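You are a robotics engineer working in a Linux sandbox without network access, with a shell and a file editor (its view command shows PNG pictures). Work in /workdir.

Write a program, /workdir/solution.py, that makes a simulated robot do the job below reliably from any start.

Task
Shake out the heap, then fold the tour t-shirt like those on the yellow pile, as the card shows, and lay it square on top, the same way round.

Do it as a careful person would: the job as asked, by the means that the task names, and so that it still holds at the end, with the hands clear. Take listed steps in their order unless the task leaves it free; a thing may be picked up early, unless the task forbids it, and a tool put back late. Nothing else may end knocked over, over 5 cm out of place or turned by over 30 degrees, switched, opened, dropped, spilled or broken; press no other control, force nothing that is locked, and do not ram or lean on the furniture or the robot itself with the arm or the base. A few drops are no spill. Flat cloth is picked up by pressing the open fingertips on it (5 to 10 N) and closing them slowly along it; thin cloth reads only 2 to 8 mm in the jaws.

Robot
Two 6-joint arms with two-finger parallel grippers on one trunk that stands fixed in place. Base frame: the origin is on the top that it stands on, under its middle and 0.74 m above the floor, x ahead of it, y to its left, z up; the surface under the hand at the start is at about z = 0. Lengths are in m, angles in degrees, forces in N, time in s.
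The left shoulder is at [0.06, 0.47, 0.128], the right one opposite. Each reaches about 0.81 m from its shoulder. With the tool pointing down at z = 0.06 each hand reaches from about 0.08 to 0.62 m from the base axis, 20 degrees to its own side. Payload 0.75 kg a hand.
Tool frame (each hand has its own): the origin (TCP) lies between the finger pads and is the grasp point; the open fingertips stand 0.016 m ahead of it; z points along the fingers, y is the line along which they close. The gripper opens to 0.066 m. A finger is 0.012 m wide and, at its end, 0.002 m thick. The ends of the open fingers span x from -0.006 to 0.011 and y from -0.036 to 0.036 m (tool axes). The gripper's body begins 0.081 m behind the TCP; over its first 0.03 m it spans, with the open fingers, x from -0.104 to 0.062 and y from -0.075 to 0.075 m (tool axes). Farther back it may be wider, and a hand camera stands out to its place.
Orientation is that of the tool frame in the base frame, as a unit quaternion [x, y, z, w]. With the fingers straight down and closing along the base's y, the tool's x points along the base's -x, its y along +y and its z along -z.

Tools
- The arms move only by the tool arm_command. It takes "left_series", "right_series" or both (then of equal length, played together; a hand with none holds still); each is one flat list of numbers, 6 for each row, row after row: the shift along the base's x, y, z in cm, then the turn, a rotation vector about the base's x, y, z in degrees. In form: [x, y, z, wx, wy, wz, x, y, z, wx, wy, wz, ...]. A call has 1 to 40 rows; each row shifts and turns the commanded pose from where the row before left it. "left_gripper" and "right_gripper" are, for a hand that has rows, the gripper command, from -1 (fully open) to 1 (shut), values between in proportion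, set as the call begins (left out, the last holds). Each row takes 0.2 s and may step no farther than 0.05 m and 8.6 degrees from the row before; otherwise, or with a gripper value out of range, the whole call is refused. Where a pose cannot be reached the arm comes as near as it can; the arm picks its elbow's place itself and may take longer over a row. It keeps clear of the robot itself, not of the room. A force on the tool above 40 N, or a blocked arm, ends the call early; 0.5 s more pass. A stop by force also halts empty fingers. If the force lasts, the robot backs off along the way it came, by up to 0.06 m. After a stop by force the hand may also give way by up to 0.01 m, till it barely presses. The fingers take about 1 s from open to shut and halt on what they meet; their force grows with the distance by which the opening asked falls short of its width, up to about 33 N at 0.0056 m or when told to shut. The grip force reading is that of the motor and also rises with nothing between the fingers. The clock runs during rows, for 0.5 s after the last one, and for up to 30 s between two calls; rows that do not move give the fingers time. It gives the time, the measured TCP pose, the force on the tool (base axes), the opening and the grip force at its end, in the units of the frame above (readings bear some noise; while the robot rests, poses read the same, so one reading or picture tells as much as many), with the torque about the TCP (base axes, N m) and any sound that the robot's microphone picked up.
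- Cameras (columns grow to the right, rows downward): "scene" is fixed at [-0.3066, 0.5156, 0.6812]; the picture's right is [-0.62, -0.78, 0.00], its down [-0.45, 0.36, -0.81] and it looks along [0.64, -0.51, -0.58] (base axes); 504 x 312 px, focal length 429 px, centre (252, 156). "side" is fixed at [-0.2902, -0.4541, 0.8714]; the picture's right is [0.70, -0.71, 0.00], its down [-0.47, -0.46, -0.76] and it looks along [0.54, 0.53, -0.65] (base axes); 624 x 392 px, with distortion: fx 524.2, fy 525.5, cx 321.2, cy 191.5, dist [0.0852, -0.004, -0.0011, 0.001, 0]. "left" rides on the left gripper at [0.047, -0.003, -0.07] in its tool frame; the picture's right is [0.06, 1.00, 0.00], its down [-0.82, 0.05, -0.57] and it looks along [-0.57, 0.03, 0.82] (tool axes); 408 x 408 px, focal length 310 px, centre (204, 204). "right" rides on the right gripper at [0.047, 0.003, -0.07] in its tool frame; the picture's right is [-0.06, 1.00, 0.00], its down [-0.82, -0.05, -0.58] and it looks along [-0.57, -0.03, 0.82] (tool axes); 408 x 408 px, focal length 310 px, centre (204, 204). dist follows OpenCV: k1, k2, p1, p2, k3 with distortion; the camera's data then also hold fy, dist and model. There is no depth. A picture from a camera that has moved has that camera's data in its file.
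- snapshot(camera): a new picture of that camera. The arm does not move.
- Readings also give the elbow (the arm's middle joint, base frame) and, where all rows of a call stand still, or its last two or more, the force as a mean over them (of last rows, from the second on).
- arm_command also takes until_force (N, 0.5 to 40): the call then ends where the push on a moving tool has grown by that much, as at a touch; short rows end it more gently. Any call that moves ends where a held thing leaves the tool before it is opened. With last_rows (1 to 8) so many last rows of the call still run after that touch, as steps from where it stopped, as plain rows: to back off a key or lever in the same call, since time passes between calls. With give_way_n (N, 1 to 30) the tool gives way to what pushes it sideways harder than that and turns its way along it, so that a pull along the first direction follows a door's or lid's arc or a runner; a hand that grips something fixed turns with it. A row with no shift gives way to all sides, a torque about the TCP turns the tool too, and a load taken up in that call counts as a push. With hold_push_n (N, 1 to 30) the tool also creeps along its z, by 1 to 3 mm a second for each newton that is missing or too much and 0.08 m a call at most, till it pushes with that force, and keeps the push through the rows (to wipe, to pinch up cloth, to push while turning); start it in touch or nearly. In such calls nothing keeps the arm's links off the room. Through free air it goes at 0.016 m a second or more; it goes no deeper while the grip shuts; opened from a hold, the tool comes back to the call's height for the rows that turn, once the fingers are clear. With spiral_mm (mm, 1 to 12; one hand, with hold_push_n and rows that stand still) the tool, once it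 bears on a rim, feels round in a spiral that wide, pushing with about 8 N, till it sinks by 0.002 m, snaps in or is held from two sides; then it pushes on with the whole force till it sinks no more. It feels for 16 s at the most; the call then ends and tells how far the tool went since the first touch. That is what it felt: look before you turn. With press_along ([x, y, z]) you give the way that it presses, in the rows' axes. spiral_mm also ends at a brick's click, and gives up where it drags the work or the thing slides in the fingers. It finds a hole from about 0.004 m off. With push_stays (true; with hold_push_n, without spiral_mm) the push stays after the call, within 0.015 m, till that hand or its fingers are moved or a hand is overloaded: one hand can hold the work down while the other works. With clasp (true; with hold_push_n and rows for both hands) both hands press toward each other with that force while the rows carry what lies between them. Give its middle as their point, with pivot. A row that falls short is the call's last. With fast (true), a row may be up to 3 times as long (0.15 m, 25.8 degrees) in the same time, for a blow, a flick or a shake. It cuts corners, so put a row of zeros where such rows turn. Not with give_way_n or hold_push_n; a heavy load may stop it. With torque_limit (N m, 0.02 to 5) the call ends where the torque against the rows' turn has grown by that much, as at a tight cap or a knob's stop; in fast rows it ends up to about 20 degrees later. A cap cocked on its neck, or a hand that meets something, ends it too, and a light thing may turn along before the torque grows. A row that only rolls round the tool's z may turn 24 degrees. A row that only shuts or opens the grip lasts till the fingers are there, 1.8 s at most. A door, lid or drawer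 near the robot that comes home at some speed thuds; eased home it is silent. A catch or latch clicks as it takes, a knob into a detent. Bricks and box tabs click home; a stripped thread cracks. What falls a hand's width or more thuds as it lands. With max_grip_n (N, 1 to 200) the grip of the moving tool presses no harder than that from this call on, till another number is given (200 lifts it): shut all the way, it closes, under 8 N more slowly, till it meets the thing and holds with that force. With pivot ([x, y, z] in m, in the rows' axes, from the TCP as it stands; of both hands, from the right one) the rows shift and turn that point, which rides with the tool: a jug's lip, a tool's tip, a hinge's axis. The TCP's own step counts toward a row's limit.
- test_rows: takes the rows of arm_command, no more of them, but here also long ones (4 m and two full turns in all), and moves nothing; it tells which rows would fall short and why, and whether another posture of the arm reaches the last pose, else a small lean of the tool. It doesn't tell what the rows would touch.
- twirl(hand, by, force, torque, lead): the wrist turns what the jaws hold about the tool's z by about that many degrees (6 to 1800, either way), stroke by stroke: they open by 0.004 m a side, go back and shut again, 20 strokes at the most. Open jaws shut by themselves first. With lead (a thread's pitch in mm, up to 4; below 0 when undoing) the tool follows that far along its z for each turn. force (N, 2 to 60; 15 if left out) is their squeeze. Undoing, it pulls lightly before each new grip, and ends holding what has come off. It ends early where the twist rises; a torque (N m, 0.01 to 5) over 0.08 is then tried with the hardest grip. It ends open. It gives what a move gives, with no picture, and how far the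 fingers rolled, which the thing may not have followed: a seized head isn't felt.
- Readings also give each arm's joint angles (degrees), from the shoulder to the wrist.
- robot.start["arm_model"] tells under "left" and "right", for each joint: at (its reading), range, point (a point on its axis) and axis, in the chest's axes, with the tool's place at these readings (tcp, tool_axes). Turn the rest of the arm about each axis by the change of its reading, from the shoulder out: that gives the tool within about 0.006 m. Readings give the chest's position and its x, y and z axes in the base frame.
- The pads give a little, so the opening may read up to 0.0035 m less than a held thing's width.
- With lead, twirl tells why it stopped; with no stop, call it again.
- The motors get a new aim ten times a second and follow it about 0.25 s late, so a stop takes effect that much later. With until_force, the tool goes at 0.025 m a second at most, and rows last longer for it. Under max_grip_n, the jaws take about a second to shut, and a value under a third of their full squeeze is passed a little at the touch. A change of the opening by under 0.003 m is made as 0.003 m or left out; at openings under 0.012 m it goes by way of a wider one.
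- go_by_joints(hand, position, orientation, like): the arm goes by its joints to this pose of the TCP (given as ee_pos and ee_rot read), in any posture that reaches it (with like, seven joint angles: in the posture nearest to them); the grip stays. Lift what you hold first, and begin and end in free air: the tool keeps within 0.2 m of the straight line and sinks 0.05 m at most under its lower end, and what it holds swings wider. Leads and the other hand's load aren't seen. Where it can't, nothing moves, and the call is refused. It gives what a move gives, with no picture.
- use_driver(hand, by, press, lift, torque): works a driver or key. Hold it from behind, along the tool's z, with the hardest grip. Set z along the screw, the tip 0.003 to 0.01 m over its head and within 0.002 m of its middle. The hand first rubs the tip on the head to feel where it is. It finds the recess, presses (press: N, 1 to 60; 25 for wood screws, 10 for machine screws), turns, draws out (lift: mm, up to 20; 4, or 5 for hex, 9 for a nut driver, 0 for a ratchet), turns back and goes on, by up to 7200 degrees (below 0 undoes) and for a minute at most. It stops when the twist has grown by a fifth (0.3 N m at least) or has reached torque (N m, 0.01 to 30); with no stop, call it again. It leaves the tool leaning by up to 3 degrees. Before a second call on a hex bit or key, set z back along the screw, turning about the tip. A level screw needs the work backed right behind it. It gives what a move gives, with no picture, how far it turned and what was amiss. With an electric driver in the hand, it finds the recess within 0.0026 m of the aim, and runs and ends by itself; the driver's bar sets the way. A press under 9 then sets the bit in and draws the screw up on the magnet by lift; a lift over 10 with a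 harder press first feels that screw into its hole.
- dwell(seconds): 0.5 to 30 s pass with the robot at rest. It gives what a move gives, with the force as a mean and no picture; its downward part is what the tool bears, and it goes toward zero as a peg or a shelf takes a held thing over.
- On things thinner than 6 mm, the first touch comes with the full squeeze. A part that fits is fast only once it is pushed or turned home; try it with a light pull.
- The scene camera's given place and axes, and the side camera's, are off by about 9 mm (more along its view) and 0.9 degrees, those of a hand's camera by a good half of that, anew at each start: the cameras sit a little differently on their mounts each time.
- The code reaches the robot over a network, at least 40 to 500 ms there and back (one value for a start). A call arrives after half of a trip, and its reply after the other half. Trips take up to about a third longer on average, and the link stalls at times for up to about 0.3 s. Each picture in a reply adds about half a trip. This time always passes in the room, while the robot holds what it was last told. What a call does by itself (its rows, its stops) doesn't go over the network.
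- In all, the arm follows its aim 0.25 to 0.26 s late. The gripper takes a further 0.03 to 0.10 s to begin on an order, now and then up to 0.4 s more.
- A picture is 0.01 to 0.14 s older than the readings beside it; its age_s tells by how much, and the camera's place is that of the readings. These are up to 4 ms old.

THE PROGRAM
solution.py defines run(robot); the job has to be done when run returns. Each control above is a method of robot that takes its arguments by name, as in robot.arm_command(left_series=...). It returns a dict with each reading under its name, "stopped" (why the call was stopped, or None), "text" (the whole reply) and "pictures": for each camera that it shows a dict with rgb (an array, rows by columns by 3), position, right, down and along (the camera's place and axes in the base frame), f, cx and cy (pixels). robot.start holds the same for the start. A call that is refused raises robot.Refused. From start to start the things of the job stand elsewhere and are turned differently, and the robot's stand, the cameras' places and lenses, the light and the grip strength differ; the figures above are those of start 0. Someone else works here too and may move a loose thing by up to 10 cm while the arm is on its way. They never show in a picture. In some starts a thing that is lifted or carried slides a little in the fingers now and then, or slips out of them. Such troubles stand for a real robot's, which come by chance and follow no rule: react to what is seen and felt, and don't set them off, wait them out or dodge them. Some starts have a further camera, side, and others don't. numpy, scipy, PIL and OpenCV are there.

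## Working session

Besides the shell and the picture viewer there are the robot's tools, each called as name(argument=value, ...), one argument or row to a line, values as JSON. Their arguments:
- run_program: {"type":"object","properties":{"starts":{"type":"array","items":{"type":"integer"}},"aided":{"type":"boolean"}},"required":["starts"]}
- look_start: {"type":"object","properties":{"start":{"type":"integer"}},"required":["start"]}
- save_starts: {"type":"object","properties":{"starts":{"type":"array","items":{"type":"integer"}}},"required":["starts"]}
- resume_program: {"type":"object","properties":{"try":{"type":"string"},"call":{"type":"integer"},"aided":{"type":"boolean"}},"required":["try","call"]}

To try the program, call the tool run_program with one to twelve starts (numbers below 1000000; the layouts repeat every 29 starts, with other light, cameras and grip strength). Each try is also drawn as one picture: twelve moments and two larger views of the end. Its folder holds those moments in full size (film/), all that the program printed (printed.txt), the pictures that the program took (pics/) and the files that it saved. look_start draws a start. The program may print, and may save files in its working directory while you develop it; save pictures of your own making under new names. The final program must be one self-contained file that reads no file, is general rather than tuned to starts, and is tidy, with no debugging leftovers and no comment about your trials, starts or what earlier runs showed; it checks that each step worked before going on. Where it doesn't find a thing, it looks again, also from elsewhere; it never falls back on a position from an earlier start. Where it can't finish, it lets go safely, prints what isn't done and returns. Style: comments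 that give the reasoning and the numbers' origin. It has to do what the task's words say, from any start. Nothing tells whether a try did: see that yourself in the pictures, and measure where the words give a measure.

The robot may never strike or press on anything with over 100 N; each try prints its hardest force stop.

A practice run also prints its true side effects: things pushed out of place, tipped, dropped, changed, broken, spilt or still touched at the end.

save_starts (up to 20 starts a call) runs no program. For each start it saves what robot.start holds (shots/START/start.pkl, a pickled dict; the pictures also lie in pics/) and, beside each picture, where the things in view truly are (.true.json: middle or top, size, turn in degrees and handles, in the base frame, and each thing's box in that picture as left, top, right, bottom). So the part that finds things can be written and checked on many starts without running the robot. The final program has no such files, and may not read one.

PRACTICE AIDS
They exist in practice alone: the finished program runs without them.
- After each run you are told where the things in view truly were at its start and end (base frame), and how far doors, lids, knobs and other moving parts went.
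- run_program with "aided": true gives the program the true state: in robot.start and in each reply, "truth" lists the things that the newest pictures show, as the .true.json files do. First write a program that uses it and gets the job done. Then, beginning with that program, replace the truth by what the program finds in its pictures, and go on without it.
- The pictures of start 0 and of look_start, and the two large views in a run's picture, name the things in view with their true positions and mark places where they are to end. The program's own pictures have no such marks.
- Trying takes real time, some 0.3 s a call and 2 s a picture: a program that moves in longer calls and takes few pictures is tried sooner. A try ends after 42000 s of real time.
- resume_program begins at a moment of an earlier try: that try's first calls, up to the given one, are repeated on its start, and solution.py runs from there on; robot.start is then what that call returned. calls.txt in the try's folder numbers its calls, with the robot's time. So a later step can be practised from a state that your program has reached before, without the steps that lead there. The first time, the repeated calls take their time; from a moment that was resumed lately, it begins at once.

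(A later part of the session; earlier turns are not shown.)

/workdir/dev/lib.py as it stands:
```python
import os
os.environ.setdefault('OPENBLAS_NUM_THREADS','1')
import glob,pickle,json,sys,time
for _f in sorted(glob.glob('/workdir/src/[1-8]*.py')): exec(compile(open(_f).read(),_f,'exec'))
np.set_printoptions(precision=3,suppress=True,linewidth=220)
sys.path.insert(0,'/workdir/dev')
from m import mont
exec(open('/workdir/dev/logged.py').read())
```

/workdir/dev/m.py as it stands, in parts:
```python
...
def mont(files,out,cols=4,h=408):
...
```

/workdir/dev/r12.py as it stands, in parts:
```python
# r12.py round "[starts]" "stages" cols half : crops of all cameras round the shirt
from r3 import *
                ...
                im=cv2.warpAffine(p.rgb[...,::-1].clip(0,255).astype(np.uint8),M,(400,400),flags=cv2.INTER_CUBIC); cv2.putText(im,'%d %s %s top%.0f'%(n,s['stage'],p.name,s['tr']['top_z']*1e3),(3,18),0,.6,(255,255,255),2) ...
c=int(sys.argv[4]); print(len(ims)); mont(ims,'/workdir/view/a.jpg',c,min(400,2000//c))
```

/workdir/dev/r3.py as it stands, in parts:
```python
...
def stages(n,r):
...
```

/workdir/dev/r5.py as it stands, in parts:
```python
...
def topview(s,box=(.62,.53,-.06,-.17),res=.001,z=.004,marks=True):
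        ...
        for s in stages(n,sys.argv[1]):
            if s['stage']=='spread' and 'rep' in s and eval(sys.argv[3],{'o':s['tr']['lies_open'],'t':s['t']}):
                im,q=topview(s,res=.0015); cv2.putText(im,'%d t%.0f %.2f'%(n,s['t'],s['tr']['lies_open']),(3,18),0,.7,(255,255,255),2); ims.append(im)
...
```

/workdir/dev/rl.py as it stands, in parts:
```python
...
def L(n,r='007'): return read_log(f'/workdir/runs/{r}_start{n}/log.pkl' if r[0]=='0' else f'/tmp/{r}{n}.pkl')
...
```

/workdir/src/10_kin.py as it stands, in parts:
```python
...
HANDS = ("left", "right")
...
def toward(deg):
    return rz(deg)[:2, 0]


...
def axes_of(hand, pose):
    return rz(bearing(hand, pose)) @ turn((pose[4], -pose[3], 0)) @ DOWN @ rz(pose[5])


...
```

```bash
cd /workdir/dev; cat r9.py r12.py; cat > r16.py <<'EOF'
# r16.py round "[starts]" "stages" cols: bundles from above, large
from r5 import *
ims=[]
for n in eval(sys.argv[2]):
    for s in stages(n,sys.argv[1]):
        if s['stage'] in sys.argv[3].split() and s['tr']['lies_open']<.3:
            c=np.array(s['tr']['centre']); im,q=topview(s,(c[0]+.16,c[1]+.17,c[0]-.16,c[1]-.15),.00065,.052 if s['stage']=='end' else .01)
            cv2.putText(im,'%d %s t%.0f z%.0f'%(n,s['stage'],s['t'],s['tr']['top_z']*1e3),(3,18),0,.7,(255,255,255),2); ims.append(im)
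c=int(sys.argv[4]); mont(ims,'/workdir/view/a.jpg',c,min(490,2000//c))
EOF
python3 r16.py 011 "[1,2,4,8,11,21,23]" "hem stack" 4
```

```text
# r9.py round "[(start,t0,t1)]" cams cols : all raw pictures in windows, a row each
from rl import *
ims=[]; c=int(sys.argv[4])
for n,t0,t1 in eval(sys.argv[2]):
    row=[]; last=''
    for k,t,w,a,rep in L(n,sys.argv[1]):
        if k=='note' and a[0] in('pinch','release'): last=a[0]
        if k=='arm_command': last=''
        if k=='snapshot' and t0<=t<=t1 and a['camera'] in sys.argv[3].split(','):
            im=rep['pictures'][a['camera']]['rgb'][...,::-1].copy()
            if a['camera']=='side': im=im[:,190:582].copy()
            if a['camera']=='scene': im=im[:,120:432].copy()
            im=cv2.resize(im,(400,400)); cv2.putText(im,'%d %s %.0f %s'%(n,a['camera'],t,last),(4,20),0,.6,(255,255,255),2); row.append(im)
    print(n,len(row)); ims+=row+[im*0]*(-len(row)%c)
mont(ims,'/workdir/view/a.jpg',c,min(500,2000//c))
# r12.py round "[starts]" "stages" cols half : crops of all cameras round the shirt
from r3 import *
ims=[]; hw=float(sys.argv[5]) if len(sys.argv)>5 else .17
for n in eval(sys.argv[2]):
    for s in stages(n,sys.argv[1]):
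        if s['stage'] in sys.argv[3].split(','):
            c=np.array(s['tr']['centre'])
            for p in s['P']:
                if len(sys.argv)>6 and p.name not in sys.argv[6].split(','): continue
                u=p.project(c); r=hw*p.lens[0,0]/length(c-p.pos); M=np.array([[200/r,0,200-u[0]*200/r],[0,200/r,200-u[1]*200/r]])
                im=cv2.warpAffine(p.rgb[...,::-1].clip(0,255).astype(np.uint8),M,(400,400),flags=cv2.INTER_CUBIC); cv2.putText(im,'%d %s %s top%.0f'%(n,s['stage'],p.name,s['tr']['top_z']*1e3),(3,18),0,.6,(255,255,255),2); ims.append(im)
c=int(sys.argv[4]); print(len(ims)); mont(ims,'/workdir/view/a.jpg',c,min(400,2000//c))
```

View /workdir/view/a.jpg

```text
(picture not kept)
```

```bash
cd /workdir/dev; python3 r9.py 011 "[(1,229,262),(8,271,290),(21,234,256),(23,245,268)]" left,right,scene,side 8
```

```text
1 18
8 12
21 11
23 15
```

View /workdir/view/a.jpg

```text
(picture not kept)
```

```bash
cd /workdir/dev; cat > r17.py <<'EOF'
# r17.py round "[starts]" : cloth in the jaws at bundle pinches
from rl import *
ims=[]
for n in eval(sys.argv[2]):
    last=None; st=''
    for k,t,w,a,rep in L(n,sys.argv[1]):
        if k=='note' and a[0]=='look': st=a[1]
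        if k=='note' and a[0]=='spots': sp=rep['spots']
        if k=='note' and a[0]=='pinch': last=rep
        if k=='arm_command': last=None
        if k=='snapshot' and last and a['camera'] in HANDS and st in sys.argv[3].split():
            h=a['camera']; im=rep['pictures'][h]['rgb'][20:380,114:294,::-1].astype(np.float32); im=(255*(im/im.max())**.6).astype(np.uint8); im=cv2.resize(im,(250,500),interpolation=cv2.INTER_CUBIC)
            y=axes_of(h,last['pose'][h])[:2,1]@toward(sp[h]['outward'])
            if y<0: im=im[:,::-1].copy()
            cv2.putText(im,'%d %s t%.0f o%.0f w%.1f'%(n,h[0],t,sp[h]['opening']*1e3,last['w'][h]*1e3),(2,16),0,.55,(255,255,255),2); ims.append(im)
c=8; ims+=[ims[0]*0]*(-len(ims)%c); cv2.imwrite('/workdir/view/a.jpg',np.vstack([np.hstack(ims[i:i+c]) for i in range(0,len(ims),c)]))
EOF
python3 r17.py 011 "[1,21,8,23,2,4]" "hem stack end"
```

```text
(no output)
```

View /workdir/view/a.jpg

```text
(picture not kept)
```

```bash
cd /workdir; cp -r src src_D; wc -l src/*.py
```

```text
  172 src/10_kin.py
  242 src/20_cam.py
  195 src/30_arms.py
  253 src/40_see.py
   73 src/50_table.py
  154 src/60_hands.py
  116 src/70_job.py
  233 src/72_spread.py
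  117 src/74_fold.py
   92 src/76_stack.py
   29 src/78_run.py
 1676 total
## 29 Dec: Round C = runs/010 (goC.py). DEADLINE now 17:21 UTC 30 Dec
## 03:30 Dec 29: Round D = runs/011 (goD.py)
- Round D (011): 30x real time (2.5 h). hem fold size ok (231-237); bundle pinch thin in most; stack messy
```

```bash
cd /workdir; cat src/76_stack.py src/78_run.py
```

```text
# ---------------------------------------------------------------- stacking

BUNDLE_U = 0.062        # the bundle is held beside the collar, so far from its middle line
BUNDLE_GRIPS = (0.04, 0.05, 0.056)
BOTH_HALVES = 0.005     # the jaws read up to 4.5 mm on the shoulder alone, and 6.5 mm or more with the hem
STACK_THICK, STACK_END, STACK_SWEEP, STACK_LEAN = 0.004, 0.03, None, 45


class Stacker:
    """Lays the folded shirt on the pile, and checks how it lies there."""

    def __init__(self, job):
        self.job, self.arms, self.hands = job, job.arms, job.hands
        self.size = None        # the bundle's length
        self.lifted = False     # whether it has been on its way to the pile

    def lift(self, lie, edge, grip, sides, height):
        """Pinch both halves at the collar end, edge from the fold; returns the move that lifts them."""
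        hands, pile, hanging = self.hands, self.job.table.pile, edge - grip
        spots = {h: edge_spot(lie.place((side * BUNDLE_U, edge)), lie.way, grip, STACK_THICK, height)
                 for h, side in zip(HANDS, sides)}
        hands.pinch(bound_for(spots, {h: pile.lie.place((side * BUNDLE_U, 0.07)) for h, side in zip(HANDS, (-1, 1))}))
        if min(map(self.arms.width, HANDS)) < BOTH_HALVES:
            raise Missed("a hand has the shoulder without the hem")
        self.lifted = True
        move = self.arms.move()
        # Going back toward the fold while rising peels the bundle off without dragging it.
        for share, z in ((1, height + 0.05), (0.65, height + 0.7 * hanging), (0.3, hanging + 0.09)):
            move.to(hands.pair(lie.place((0, share * hanging + grip / 2)), lie.way - 90 * sides[0], 2 * BUNDLE_U, z), CALM)
        return move

    def over_pile(self, v, z, lean):
        pile = self.job.table.pile
        return self.hands.pair(pile.lie.place((0, v)), pile.lie.way + 90, 2 * BUNDLE_U, pile.height + z,
                               leans=-lean * pile.lie.axes[:, 1])

    def lay(self, move, hanging):
        """Set the hanging bundle down fold first and go on toward the pile's collar, which brings the print up."""
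        # Setting the fold down a little too far back leaves the last bit to be drawn straight.
        first, last = -self.size / 2 - 0.015, hanging - self.size / 2
        move.to(self.over_pile(first, hanging + 0.04, STACK_LEAN), CALM).run()
        self.hands.check(*HANDS)
        self.hanging()
        move = self.arms.move().to(self.over_pile(first, hanging - 0.012, STACK_LEAN), rows=2)
        for made in np.linspace(0, 1, 9)[1:]:
            z = STACK_END + (hanging - 0.012 - STACK_END) * (1 - made)**0.9
            move.to(self.over_pile(first + made * (last - first), z, STACK_LEAN), rows=1)
        move.run()
        self.hands.check(*HANDS)
        self.hands.let_go(sweep=at(STACK_SWEEP[0] * self.job.table.pile.lie.axes[:, 1], STACK_SWEEP[1]) if STACK_SWEEP else None)

    def hanging(self):
        pass

    def carry(self, way, grip):
        """Take the bundle from the table to the pile."""
        bundle, pile = Oblong(self.job.look(BUNDLE_EDGE), way), self.job.table.pile
        if abs(bundle.length - pile.length) > 0.025 + SLACK or abs(bundle.widths.max() - pile.width) > 0.02 + SLACK:
            raise Trouble("the folded shirt is not of the pile's size")
        self.size = np.mean([bundle.ends_at(side * BUNDLE_U)[1] for side in (1, -1)])
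        self.job.check_pile()
        move = self.lift(bundle.lie, self.size, grip, (1, -1), 0.0)
        self.lay(move.to(self.over_pile(0.08, self.size - grip + 0.06, 0), CALM), self.size - grip)

    def misses(self):
        """The bundle's offset from the pile's middle, its thickness, and by how much it sticks out."""
        pile = self.job.table.pile
        pictures, label = self.job.print_near(pile.lie.origin)
        if label is None:
            raise Trouble("the print does not show on top")
        uv = pile.lie.local(self.job.eyes.top(pictures, (label[2] + pile.height) / 2).cloth_at(label).points)
        offset = pile.lie.local(label[:2]) - (0, self.size / 2 - SHIRT_LENGTH + PRINT[1])
        return offset, label[2] - pile.height, np.r_[-uv.min(axis=0), uv.max(axis=0)] - np.tile((pile.width / 2, pile.length / 2), 2)

    def lay_again(self, offset, grip):
        """Lift the bundle off the pile, where it lies by an offset, and lay it down anew."""
        pile = self.job.table.pile
        self.hands.let_go()
        fold = offset - (0, self.size / 2)
        # Both fingertips have to land on the pile, or one of them would push it.
        edge = min(self.size, pile.length / 2 - 0.014 - fold[1])
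        self.lay(self.lift(Lie(pile.lie.place(fold), pile.lie.way), edge, grip, (-1, 1), pile.height), edge - grip)

    def stack(self, way):
        retried(lambda grip: self.carry(way, grip), BUNDLE_GRIPS)
        for mends_left in (2, 1, 0):
            offset, thickness, out = self.misses()
            if abs(offset).max() < 0.015 and out.max() < 0.015 and thickness < 0.036:
                return
            if mends_left:
                retried(lambda grip: self.lay_again(offset, grip), BUNDLE_GRIPS)
        raise Trouble("the shirt does not lie square on the pile")
# -------------------------------------------------------------- all in turn

MOST_SECONDS = 900


def work(job):
    """Spread, fold and stack the shirt, beginning again from what is seen whenever a step fails."""
    job.survey()
    spreader, stacker, trouble = Spreader(job), Stacker(job), None
    while job.seconds() < MOST_SECONDS:
        try:
            if trouble is not None and not isinstance(trouble, Missed) or stacker.lifted:
                trouble, lifted, stacker.lifted = None, stacker.lifted, False
                if not job.check_pile() and lifted:
                    spreader.stretch(retried(lambda _: spreader.take_back()))
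            trouble, seen = None, Spread(job.look())
            if not spreader.done(seen):
                spreader.step(seen)
                continue
            folder, spreader.progress = Folder(job), []
            way = folder.fold_sides(seen.lie).way
            way = retried(lambda _: folder.fold_hem(way))
            return stacker.stack(way)
        except OutOfSight:
            raise
        except Trouble as caught:
            trouble = caught
            job.troubled(caught)
    raise Trouble("the time is up")
```

```bash
cd /workdir; cat src/60_hands.py src/74_fold.py
```

```text
# ---------------------------------------------------------------- pinching

PRESS = 0.003       # aiming this far under the table makes the soft joints press with 5 to 10 N
RELEASE = 0.03      # wider open, low fingers would drag the cloth apart
CORNER_GRIP, CORNER_OPENING = 0.024, 0.034


class Spot:
    """A pinch: one fingertip lands on the cloth at inner, the other one the opening farther outward.

    The closing line may be skewed from that heading by the angles given, at a cost. The outer
    fingertip comes down to the height, and the inner one stays higher by the cloth's thickness.
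    """

    def __init__(self, inner, outward, opening, skews, height=0.0, thickness=0.0):
        self.inner, self.outward, self.opening = np.asarray(inner, float), outward, opening
        self.skews, self.height, self.thickness = skews, height, thickness
        self.unroll = 0.0      # by how much the wrist will have to roll back afterwards

    def choices(self, room, hand):
        """Poses for the pinch with their cost, best first.

        Both fingertips have to bear, so the tool is free to lean about its closing line only.
        """
        found = []
        for skew in self.skews:
            middle = at(self.inner + toward(self.outward + skew) * self.opening / 2, self.height)
            tilt = turn(at(toward(self.outward + skew + 90), 0) * np.degrees(self.thickness / self.opening))
            for flip in (-90, 90):
                upright = tilt @ rz(self.outward + skew + flip) @ DOWN
                for lean in range(-42, 43, 6):
                    pose = touching(hand, middle, turn(upright[:, 1] * lean) @ upright, self.opening)
                    reached = abs(pose[5]) < 166 and beyond(hand, pose) == 0 and not cramped(hand, pose)
                    if reached and room.gap({hand: pose}) > room.MARGIN:
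                        later = abs(pose[5] + skew - self.unroll)
                        winding = 0.05 * (abs(pose[5]) + later) + max(later - 160, 0)
                        found.append((abs(skew) + lean**2 / 30 + winding, pose))
        return sorted(found, key=lambda f: f[0])


def edge_spot(point, outward, grip, thickness, height=0.0):
    """A pinch across a straight edge, which lifts all its plies as a small flap and leaves no lasting crease.

    One fingertip lands by grip inside the edge, the other one clear of it.
    """
    return Spot(point - toward(outward) * grip, outward, min(grip + 0.01, FULL_OPENING), range(-50, 51, 10),
                height, thickness)


def corner_spot(tip, pointing, line=None):
    """A pinch across the edge at a corner; at best square to the line to the other hand, if that is given."""
    outward = pointing if line is None else pointing + wrap(2 * (line + 90 - pointing)) / 2
    skews = [s for s in range(-165, 166, 15) if abs(outward + s - pointing) <= 75]
    return Spot(tip - CORNER_GRIP * toward(pointing), outward, CORNER_OPENING, skews)


def bound_for(spots, ends):
    """Tell the spots of both hands where they will be carried to."""
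    turned = wrap(heading(ends["left"] - ends["right"]) - heading(spots["left"].inner - spots["right"].inner))
    for hand, spot in spots.items():
        spot.unroll = turned - bearing(hand, ends[hand]) + bearing(hand, spot.inner)
    return spots


def pinch_poses(room, spots):
    """The best poses for one hand's spot or both hands' spots, or None if there are none."""
    options = [[(cost, h, pose, room.balls(h, pose)) for cost, pose in s.choices(room, h)] for h, s in spots.items()]
    for choice in sorted(itertools.product(*options), key=lambda c: sum(option[0] for option in c)):
        if room.between(*(option[3] for option in choice)) > room.MARGIN:
            return {hand: pose for _, hand, pose, _ in choice}
    return None


def backward_lean(hand, point, way, most):
    """The lean that points the fingers as far back from a heading as the arm reaches; leaning across it helps."""
    local = rz(bearing(hand, point))[:2, :2]
    across = toward(way + 90) * np.sign(toward(way + 90) @ local[:, 0])
    leans = [side * across - back * toward(way) for back in range(most, -46, -5) for side in (0, ACROSS / 2, ACROSS)]
    return next((lean for lean in leans if beyond(hand, place(point + TIP * UP, *(lean @ local)), 3) == 0), leans[-1])


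ACROSS = 30


class Hands:
    """Pinching cloth, carrying it and letting it go."""

    def __init__(self, arms):
        self.arms = arms
        self.pinched, self.held = {}, {}      # the poses and the fingertips' places at the last pinch

    def pinch(self, spots):
        """Press the open fingertips on the cloth and shut them; a hand with no spot keeps out of the way."""
        arms = self.arms
        poses = pinch_poses(arms.room, spots)
        if poses is None:
            raise Trouble("the cloth is out of reach")
        move, above = arms.move(), raised(poses, 0.09)
        if len(poses) == 2 and length(poses["left"][:2] - poses["right"][:2]) < 0.27:
            # A rolling wrist trails the rest of its arm, so the hands finish rolling well apart.
            move.to({h: p + np.r_[0.05 * unit(p[:2] - above[OTHER[h]][:2]), 0.03, 0, 0, 0] for h, p in above.items()})
            move.wait(2 * ROW).to(above, rows=2)
        else:
            move.to({**{h: PARK[h] for h in HANDS if not arms.holds(h)}, **above})
        move.straight(raised(poses, 0.012), 2).straight(raised(poses, 0.001 - PRESS), 1).wait(ROW)
        if move.run({h: s.opening for h, s in spots.items()}):
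            raise Missed("a hand met something on its way to the cloth")
        # The fingers need 0.3 s to begin and shut at their full opening a second; meanwhile they sink on.
        seconds = 0.3 + max(s.opening for s in spots.values()) / FULL_OPENING
        arms.move().straight(raised(poses, -PRESS - 0.0005), round(seconds / ROW)).run({h: 0 for h in spots})
        self.pinched = dict(arms.pose)
        self.held = {h: (p[:3] + TIP * axes_of(h, p)[:, 2])[:2] for h, p in self.pinched.items()}
        if not all(map(arms.holds, spots)):
            raise Missed("a pinch came up empty")

    def check(self, *hands):
        if self.arms.reply["stopped"] or not all(map(self.arms.holds, hands)):
            raise Trouble(self.arms.reply["stopped"] or "the cloth has slipped out")

    def skew(self, hand, line):
        """By how much the closing line at the pinch was off square to a heading."""
        return wrap(2 * (heading(axes_of(hand, self.pinched[hand])[:, 1]) - line - 90)) / 2

    def carrying(self, hand, xy, z, turned=0.0, lean=(0.0, 0.0)):
        """The pose with the fingertips at xy and z, turned by so much since the pinch.

        lean is the way in which the fingers point, seen from above, times their angle from upright.
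        """
        first = self.pinched[hand]
        roll = np.clip(first[5] + bearing(hand, xy) - bearing(hand, first) - turned, -165, 165)
        pose = eased(hand, place(at(xy, z + TIP), *(lean @ rz(bearing(hand, xy))[:2, :2]), roll))
        pose[:3] += TIP * (-UP - axes_of(hand, pose)[:, 2])
        return pose

    def pair(self, centre, way, span, z, tilt=0.0, leans=(0.0, 0.0), squared=1.0):
        """Poses for both hands, the left one lying toward way from the right one and higher by tilt.

        The share squared of the pinches' skew is rolled out, so that the jaws lie flat on hanging cloth.
        """
        line, half = heading(self.held["left"] - self.held["right"]), np.sqrt(span**2 - tilt**2) * toward(way) / 2
        return {h: self.carrying(h, centre + k * half, z + k * tilt / 2,
                                 wrap(way - line) - squared * self.skew(h, line), lean)
                for h, k, lean in zip(HANDS, (1, -1), np.broadcast_to(leans, (2, 2)))}

    def let_go(self, hands=HANDS, sweep=None):
        """Open a little and draw the fingers back off the cloth; a sweep before that unrolls the flap they held."""
        arms = self.arms
        low = [h for h in hands if arms.pose[h][2] < 0.14 or arms.opening[h] == 0]
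        if low:
            move = arms.move().wait(ROW)
            if sweep is not None:
                move.wait(ROW).by(sweep, low, rows=2)
            move.to({h: move.last[h][:3] - 0.05 * axes_of(h, arms.pose[h])[:, 2] for h in low}, rows=2)
            move.by(UP * 0.07, low, rows=1).run({h: max(arms.opening[h], RELEASE) for h in low})
# ----------------------------------------------------------------- folding

TAPER = 0.020       # each side is folded in this much more at the hem, where a narrow flap would spring back
SIDE_LOOP = {"right": -0.005, "left": 0.01}   # cloth that a fold's rounding takes up
STRIP_EDGE, BUNDLE_EDGE = 0.005, 0.01       # the heights at which the folded edges are seen
FOLD_LEAN = 45      # fingers that point back lay the cloth that they hold down forward
HEM_SHORT = 0.008   # the hem is to end this far below the collar, so that it can't show
HEM_GRIP = 0.032
COLLAR_Y = 0.11     # the right hand can pinch the bundle upright up to here
DRAG_HEIGHT, DRAG_LOSS = 0.2, 0.074     # dragged from so high, the sagging strip spans so much less than its length
SLACK = 0.0
HEM_SIDES, HEM_THICK, HEM_END, HEM_SWEEP = (-1, 1), 0.002, 0.03, (0.03, 0.0)


class Folder:
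    """Folds the flat shirt as the card shows: the sides with the sleeves in, then the hem to the collar."""

    def __init__(self, job):
        self.job, self.arms, self.hands = job, job.arms, job.hands
        self.half = job.table.pile.width / 2

    def half_at(self, v):
        """Half the width that the strip is to have so far from the hem."""
        return self.half - TAPER * (1 - v / 0.455)

    def fold_side(self, guess, side):
        """Take hem corner and sleeve tip, draw them out, and carry them in an arc to their mirror images in the fold."""
        hands, seen = self.hands, Spread(self.job.look(), guess)
        lie = seen.lie
        if min(seen.showing[h, side] for h in HANDS) < 0.2:
            raise Trouble("a corner of the shirt does not show")
        hands.pinch({h: seen.spot(h, side, lie.way) for h in HANDS})
        first, ways, normal = {}, {}, unit((0.455, -TAPER))
        for hand in HANDS:
            # The tip that is seen lies 5 mm inside the pattern's, as the cloth's corners are rounded.
            due = CORNER[hand] - 0.005 * OUTWARD[hand]
            first[hand] = hands.held[hand] + lie.place(due * (side, 1)) - seen.tips[hand, side]
            inner = due - CORNER_GRIP * OUTWARD[hand]
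            mirrored = inner - normal * (2 * (inner - (self.half_at(0), 0)) @ normal - SIDE_LOOP[hand])
            ways[hand] = lie.place(mirrored * (side, 1)) - first[hand]
        move = self.arms.move()
        for angle in np.linspace(0, np.pi, 10):
            # A half circle would be 0.5 of the way high; a lower arc leaves slack, so the body is not dragged.
            made = (1 - np.cos(angle)) / 2
            move.to({h: hands.carrying(h, first[h] + made * way, 0.012 + 0.004 * made + 0.36 * length(way) * np.sin(angle),
                                       -2 * made * hands.skew(h, lie.way), -unit(way) * FOLD_LEAN * made)
                     for h, way in ways.items()}, rows=1 if angle else 2)
        move.run()
        hands.check(*HANDS)
        return lie

    def fold_sides(self, lie):
        """The near side goes first: drawing it out takes up what slack the laying has left."""
        near = retried(lambda _: self.fold_side(lie, -1))
        seen = Spread(self.job.look(), near)
        u, v = seen.lie.local(seen.patch.points).T
        if any(abs(np.min(u[abs(v - at_v) < 0.04], initial=0) + self.half_at(at_v)) > 0.04 for at_v in (0.1, 0.25, 0.4)):
            raise Trouble("the first side is not folded along its line")
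        return retried(lambda _: self.fold_side(seen.lie, 1))

    def strip(self, way):
        """The shirt with both sides in; its upper half will show, and its lower half has to fit under that."""
        strip = Oblong(self.job.look(STRIP_EDGE), way)
        spare = 2 * self.half - strip.widths
        if abs(strip.length - SHIRT_LENGTH) > 0.025 or abs(spare[5:].min()) > 0.016 + SLACK or spare.min() < -0.016 - SLACK or spare[5:].max() > 0.04 + SLACK:
            raise Trouble("the sides are not folded to the pile's width")
        return strip

    def collar_goal(self, lie):
        """Where along the strip the collar is to be drawn: toward the right arm, as far as the pile allows."""
        table = self.job.table
        v = SHIRT_LENGTH - (lie.place((0, SHIRT_LENGTH))[1] - COLLAR_Y) / lie.axes[1, 1]
        across = np.linspace(-self.half, self.half, 9)
        while v < SHIRT_LENGTH / 2 and sample(table.space, lie.place(
                np.c_[across, np.full(9, v - table.pile.length - 0.012)])).min() < 0:
            v += 0.005
        return v

    def collar_found(self, strip, guess):
        """The middle of the strip's collar end after it has been dragged, as the fixed cameras see it."""
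        edge = strip.lie.local(strip.patch.edge) - (0, strip.length)
        end = Outline(edge[edge[:, 1] > -0.08][::2], (strip.patch.normals @ strip.lie.axes)[edge[:, 1] > -0.08][::2])
        patch = self.job.shirt_in(self.job.eyes.snap(*self.job.eyes.fixed), STRIP_EDGE + 0.002)
        found = end.refined(guess, patch)
        return found.origin if end.agreement(found, patch).mean() > 0.2 else guess.origin

    def fold_hem(self, way):
        """Draw the strip back by its hem till the right hand can reach the collar, then fold it in half."""
        hands, strip = self.hands, self.strip(way)
        lie, across = strip.lie, strip.widths[0] / 2 - 0.026
        spots = {h: edge_spot(lie.place((side * across, strip.ends_at(side * across)[0])), lie.way + 180, HEM_GRIP, HEM_THICK)
                 for h, side in zip(HANDS, HEM_SIDES)}
        hands.pinch(spots)

        def pair(v, z, leans=(0.0, 0.0)):
            return hands.pair(lie.place((0, v)), lie.way - 90 * HEM_SIDES[0], 2 * across, z, leans=leans)

        top = self.collar_goal(lie)
        back = top - (strip.length - HEM_GRIP) + DRAG_LOSS
        move = self.arms.move().to(pair(0.01, 0.06), CALM).to(pair(0.3 * back, 0.85 * DRAG_HEIGHT), CALM)
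        move.to(pair(back, DRAG_HEIGHT), CALM).run()
        hands.check(*HANDS)
        # The dragged strip lies along the line from the hands to the collar, where v begins from now on.
        collar = self.collar_found(strip, Lie(lie.place((0, top)), lie.way))
        lie = Lie(collar, heading(collar - lie.place((0, back))))
        fold, last = -strip.length / 2, -HEM_SHORT - HEM_GRIP
        leans = np.array([backward_lean(h, at(lie.place((side * across, last)), HEM_END), lie.way, FOLD_LEAN)
                          for h, side in zip(HANDS, HEM_SIDES)])
        move = self.arms.move().to(pair(fold, 0.185), CALM)
        for angle in np.linspace(0, np.pi / 2, 8)[1:]:
            # The powers flatten the quarter circle, which leaves slack, so the fold is not dragged.
            move.to(pair(fold + (last - fold) * np.sin(angle)**1.3, HEM_END + (0.185 - HEM_END) * np.cos(angle)**1.3,
                         leans * np.sin(angle)), rows=1)
        move.run()
        hands.check(*HANDS)
        hands.let_go(sweep=at(HEM_SWEEP[0] * lie.axes[:, 1], HEM_SWEEP[1]) if HEM_SWEEP else None)
        return lie.way
```

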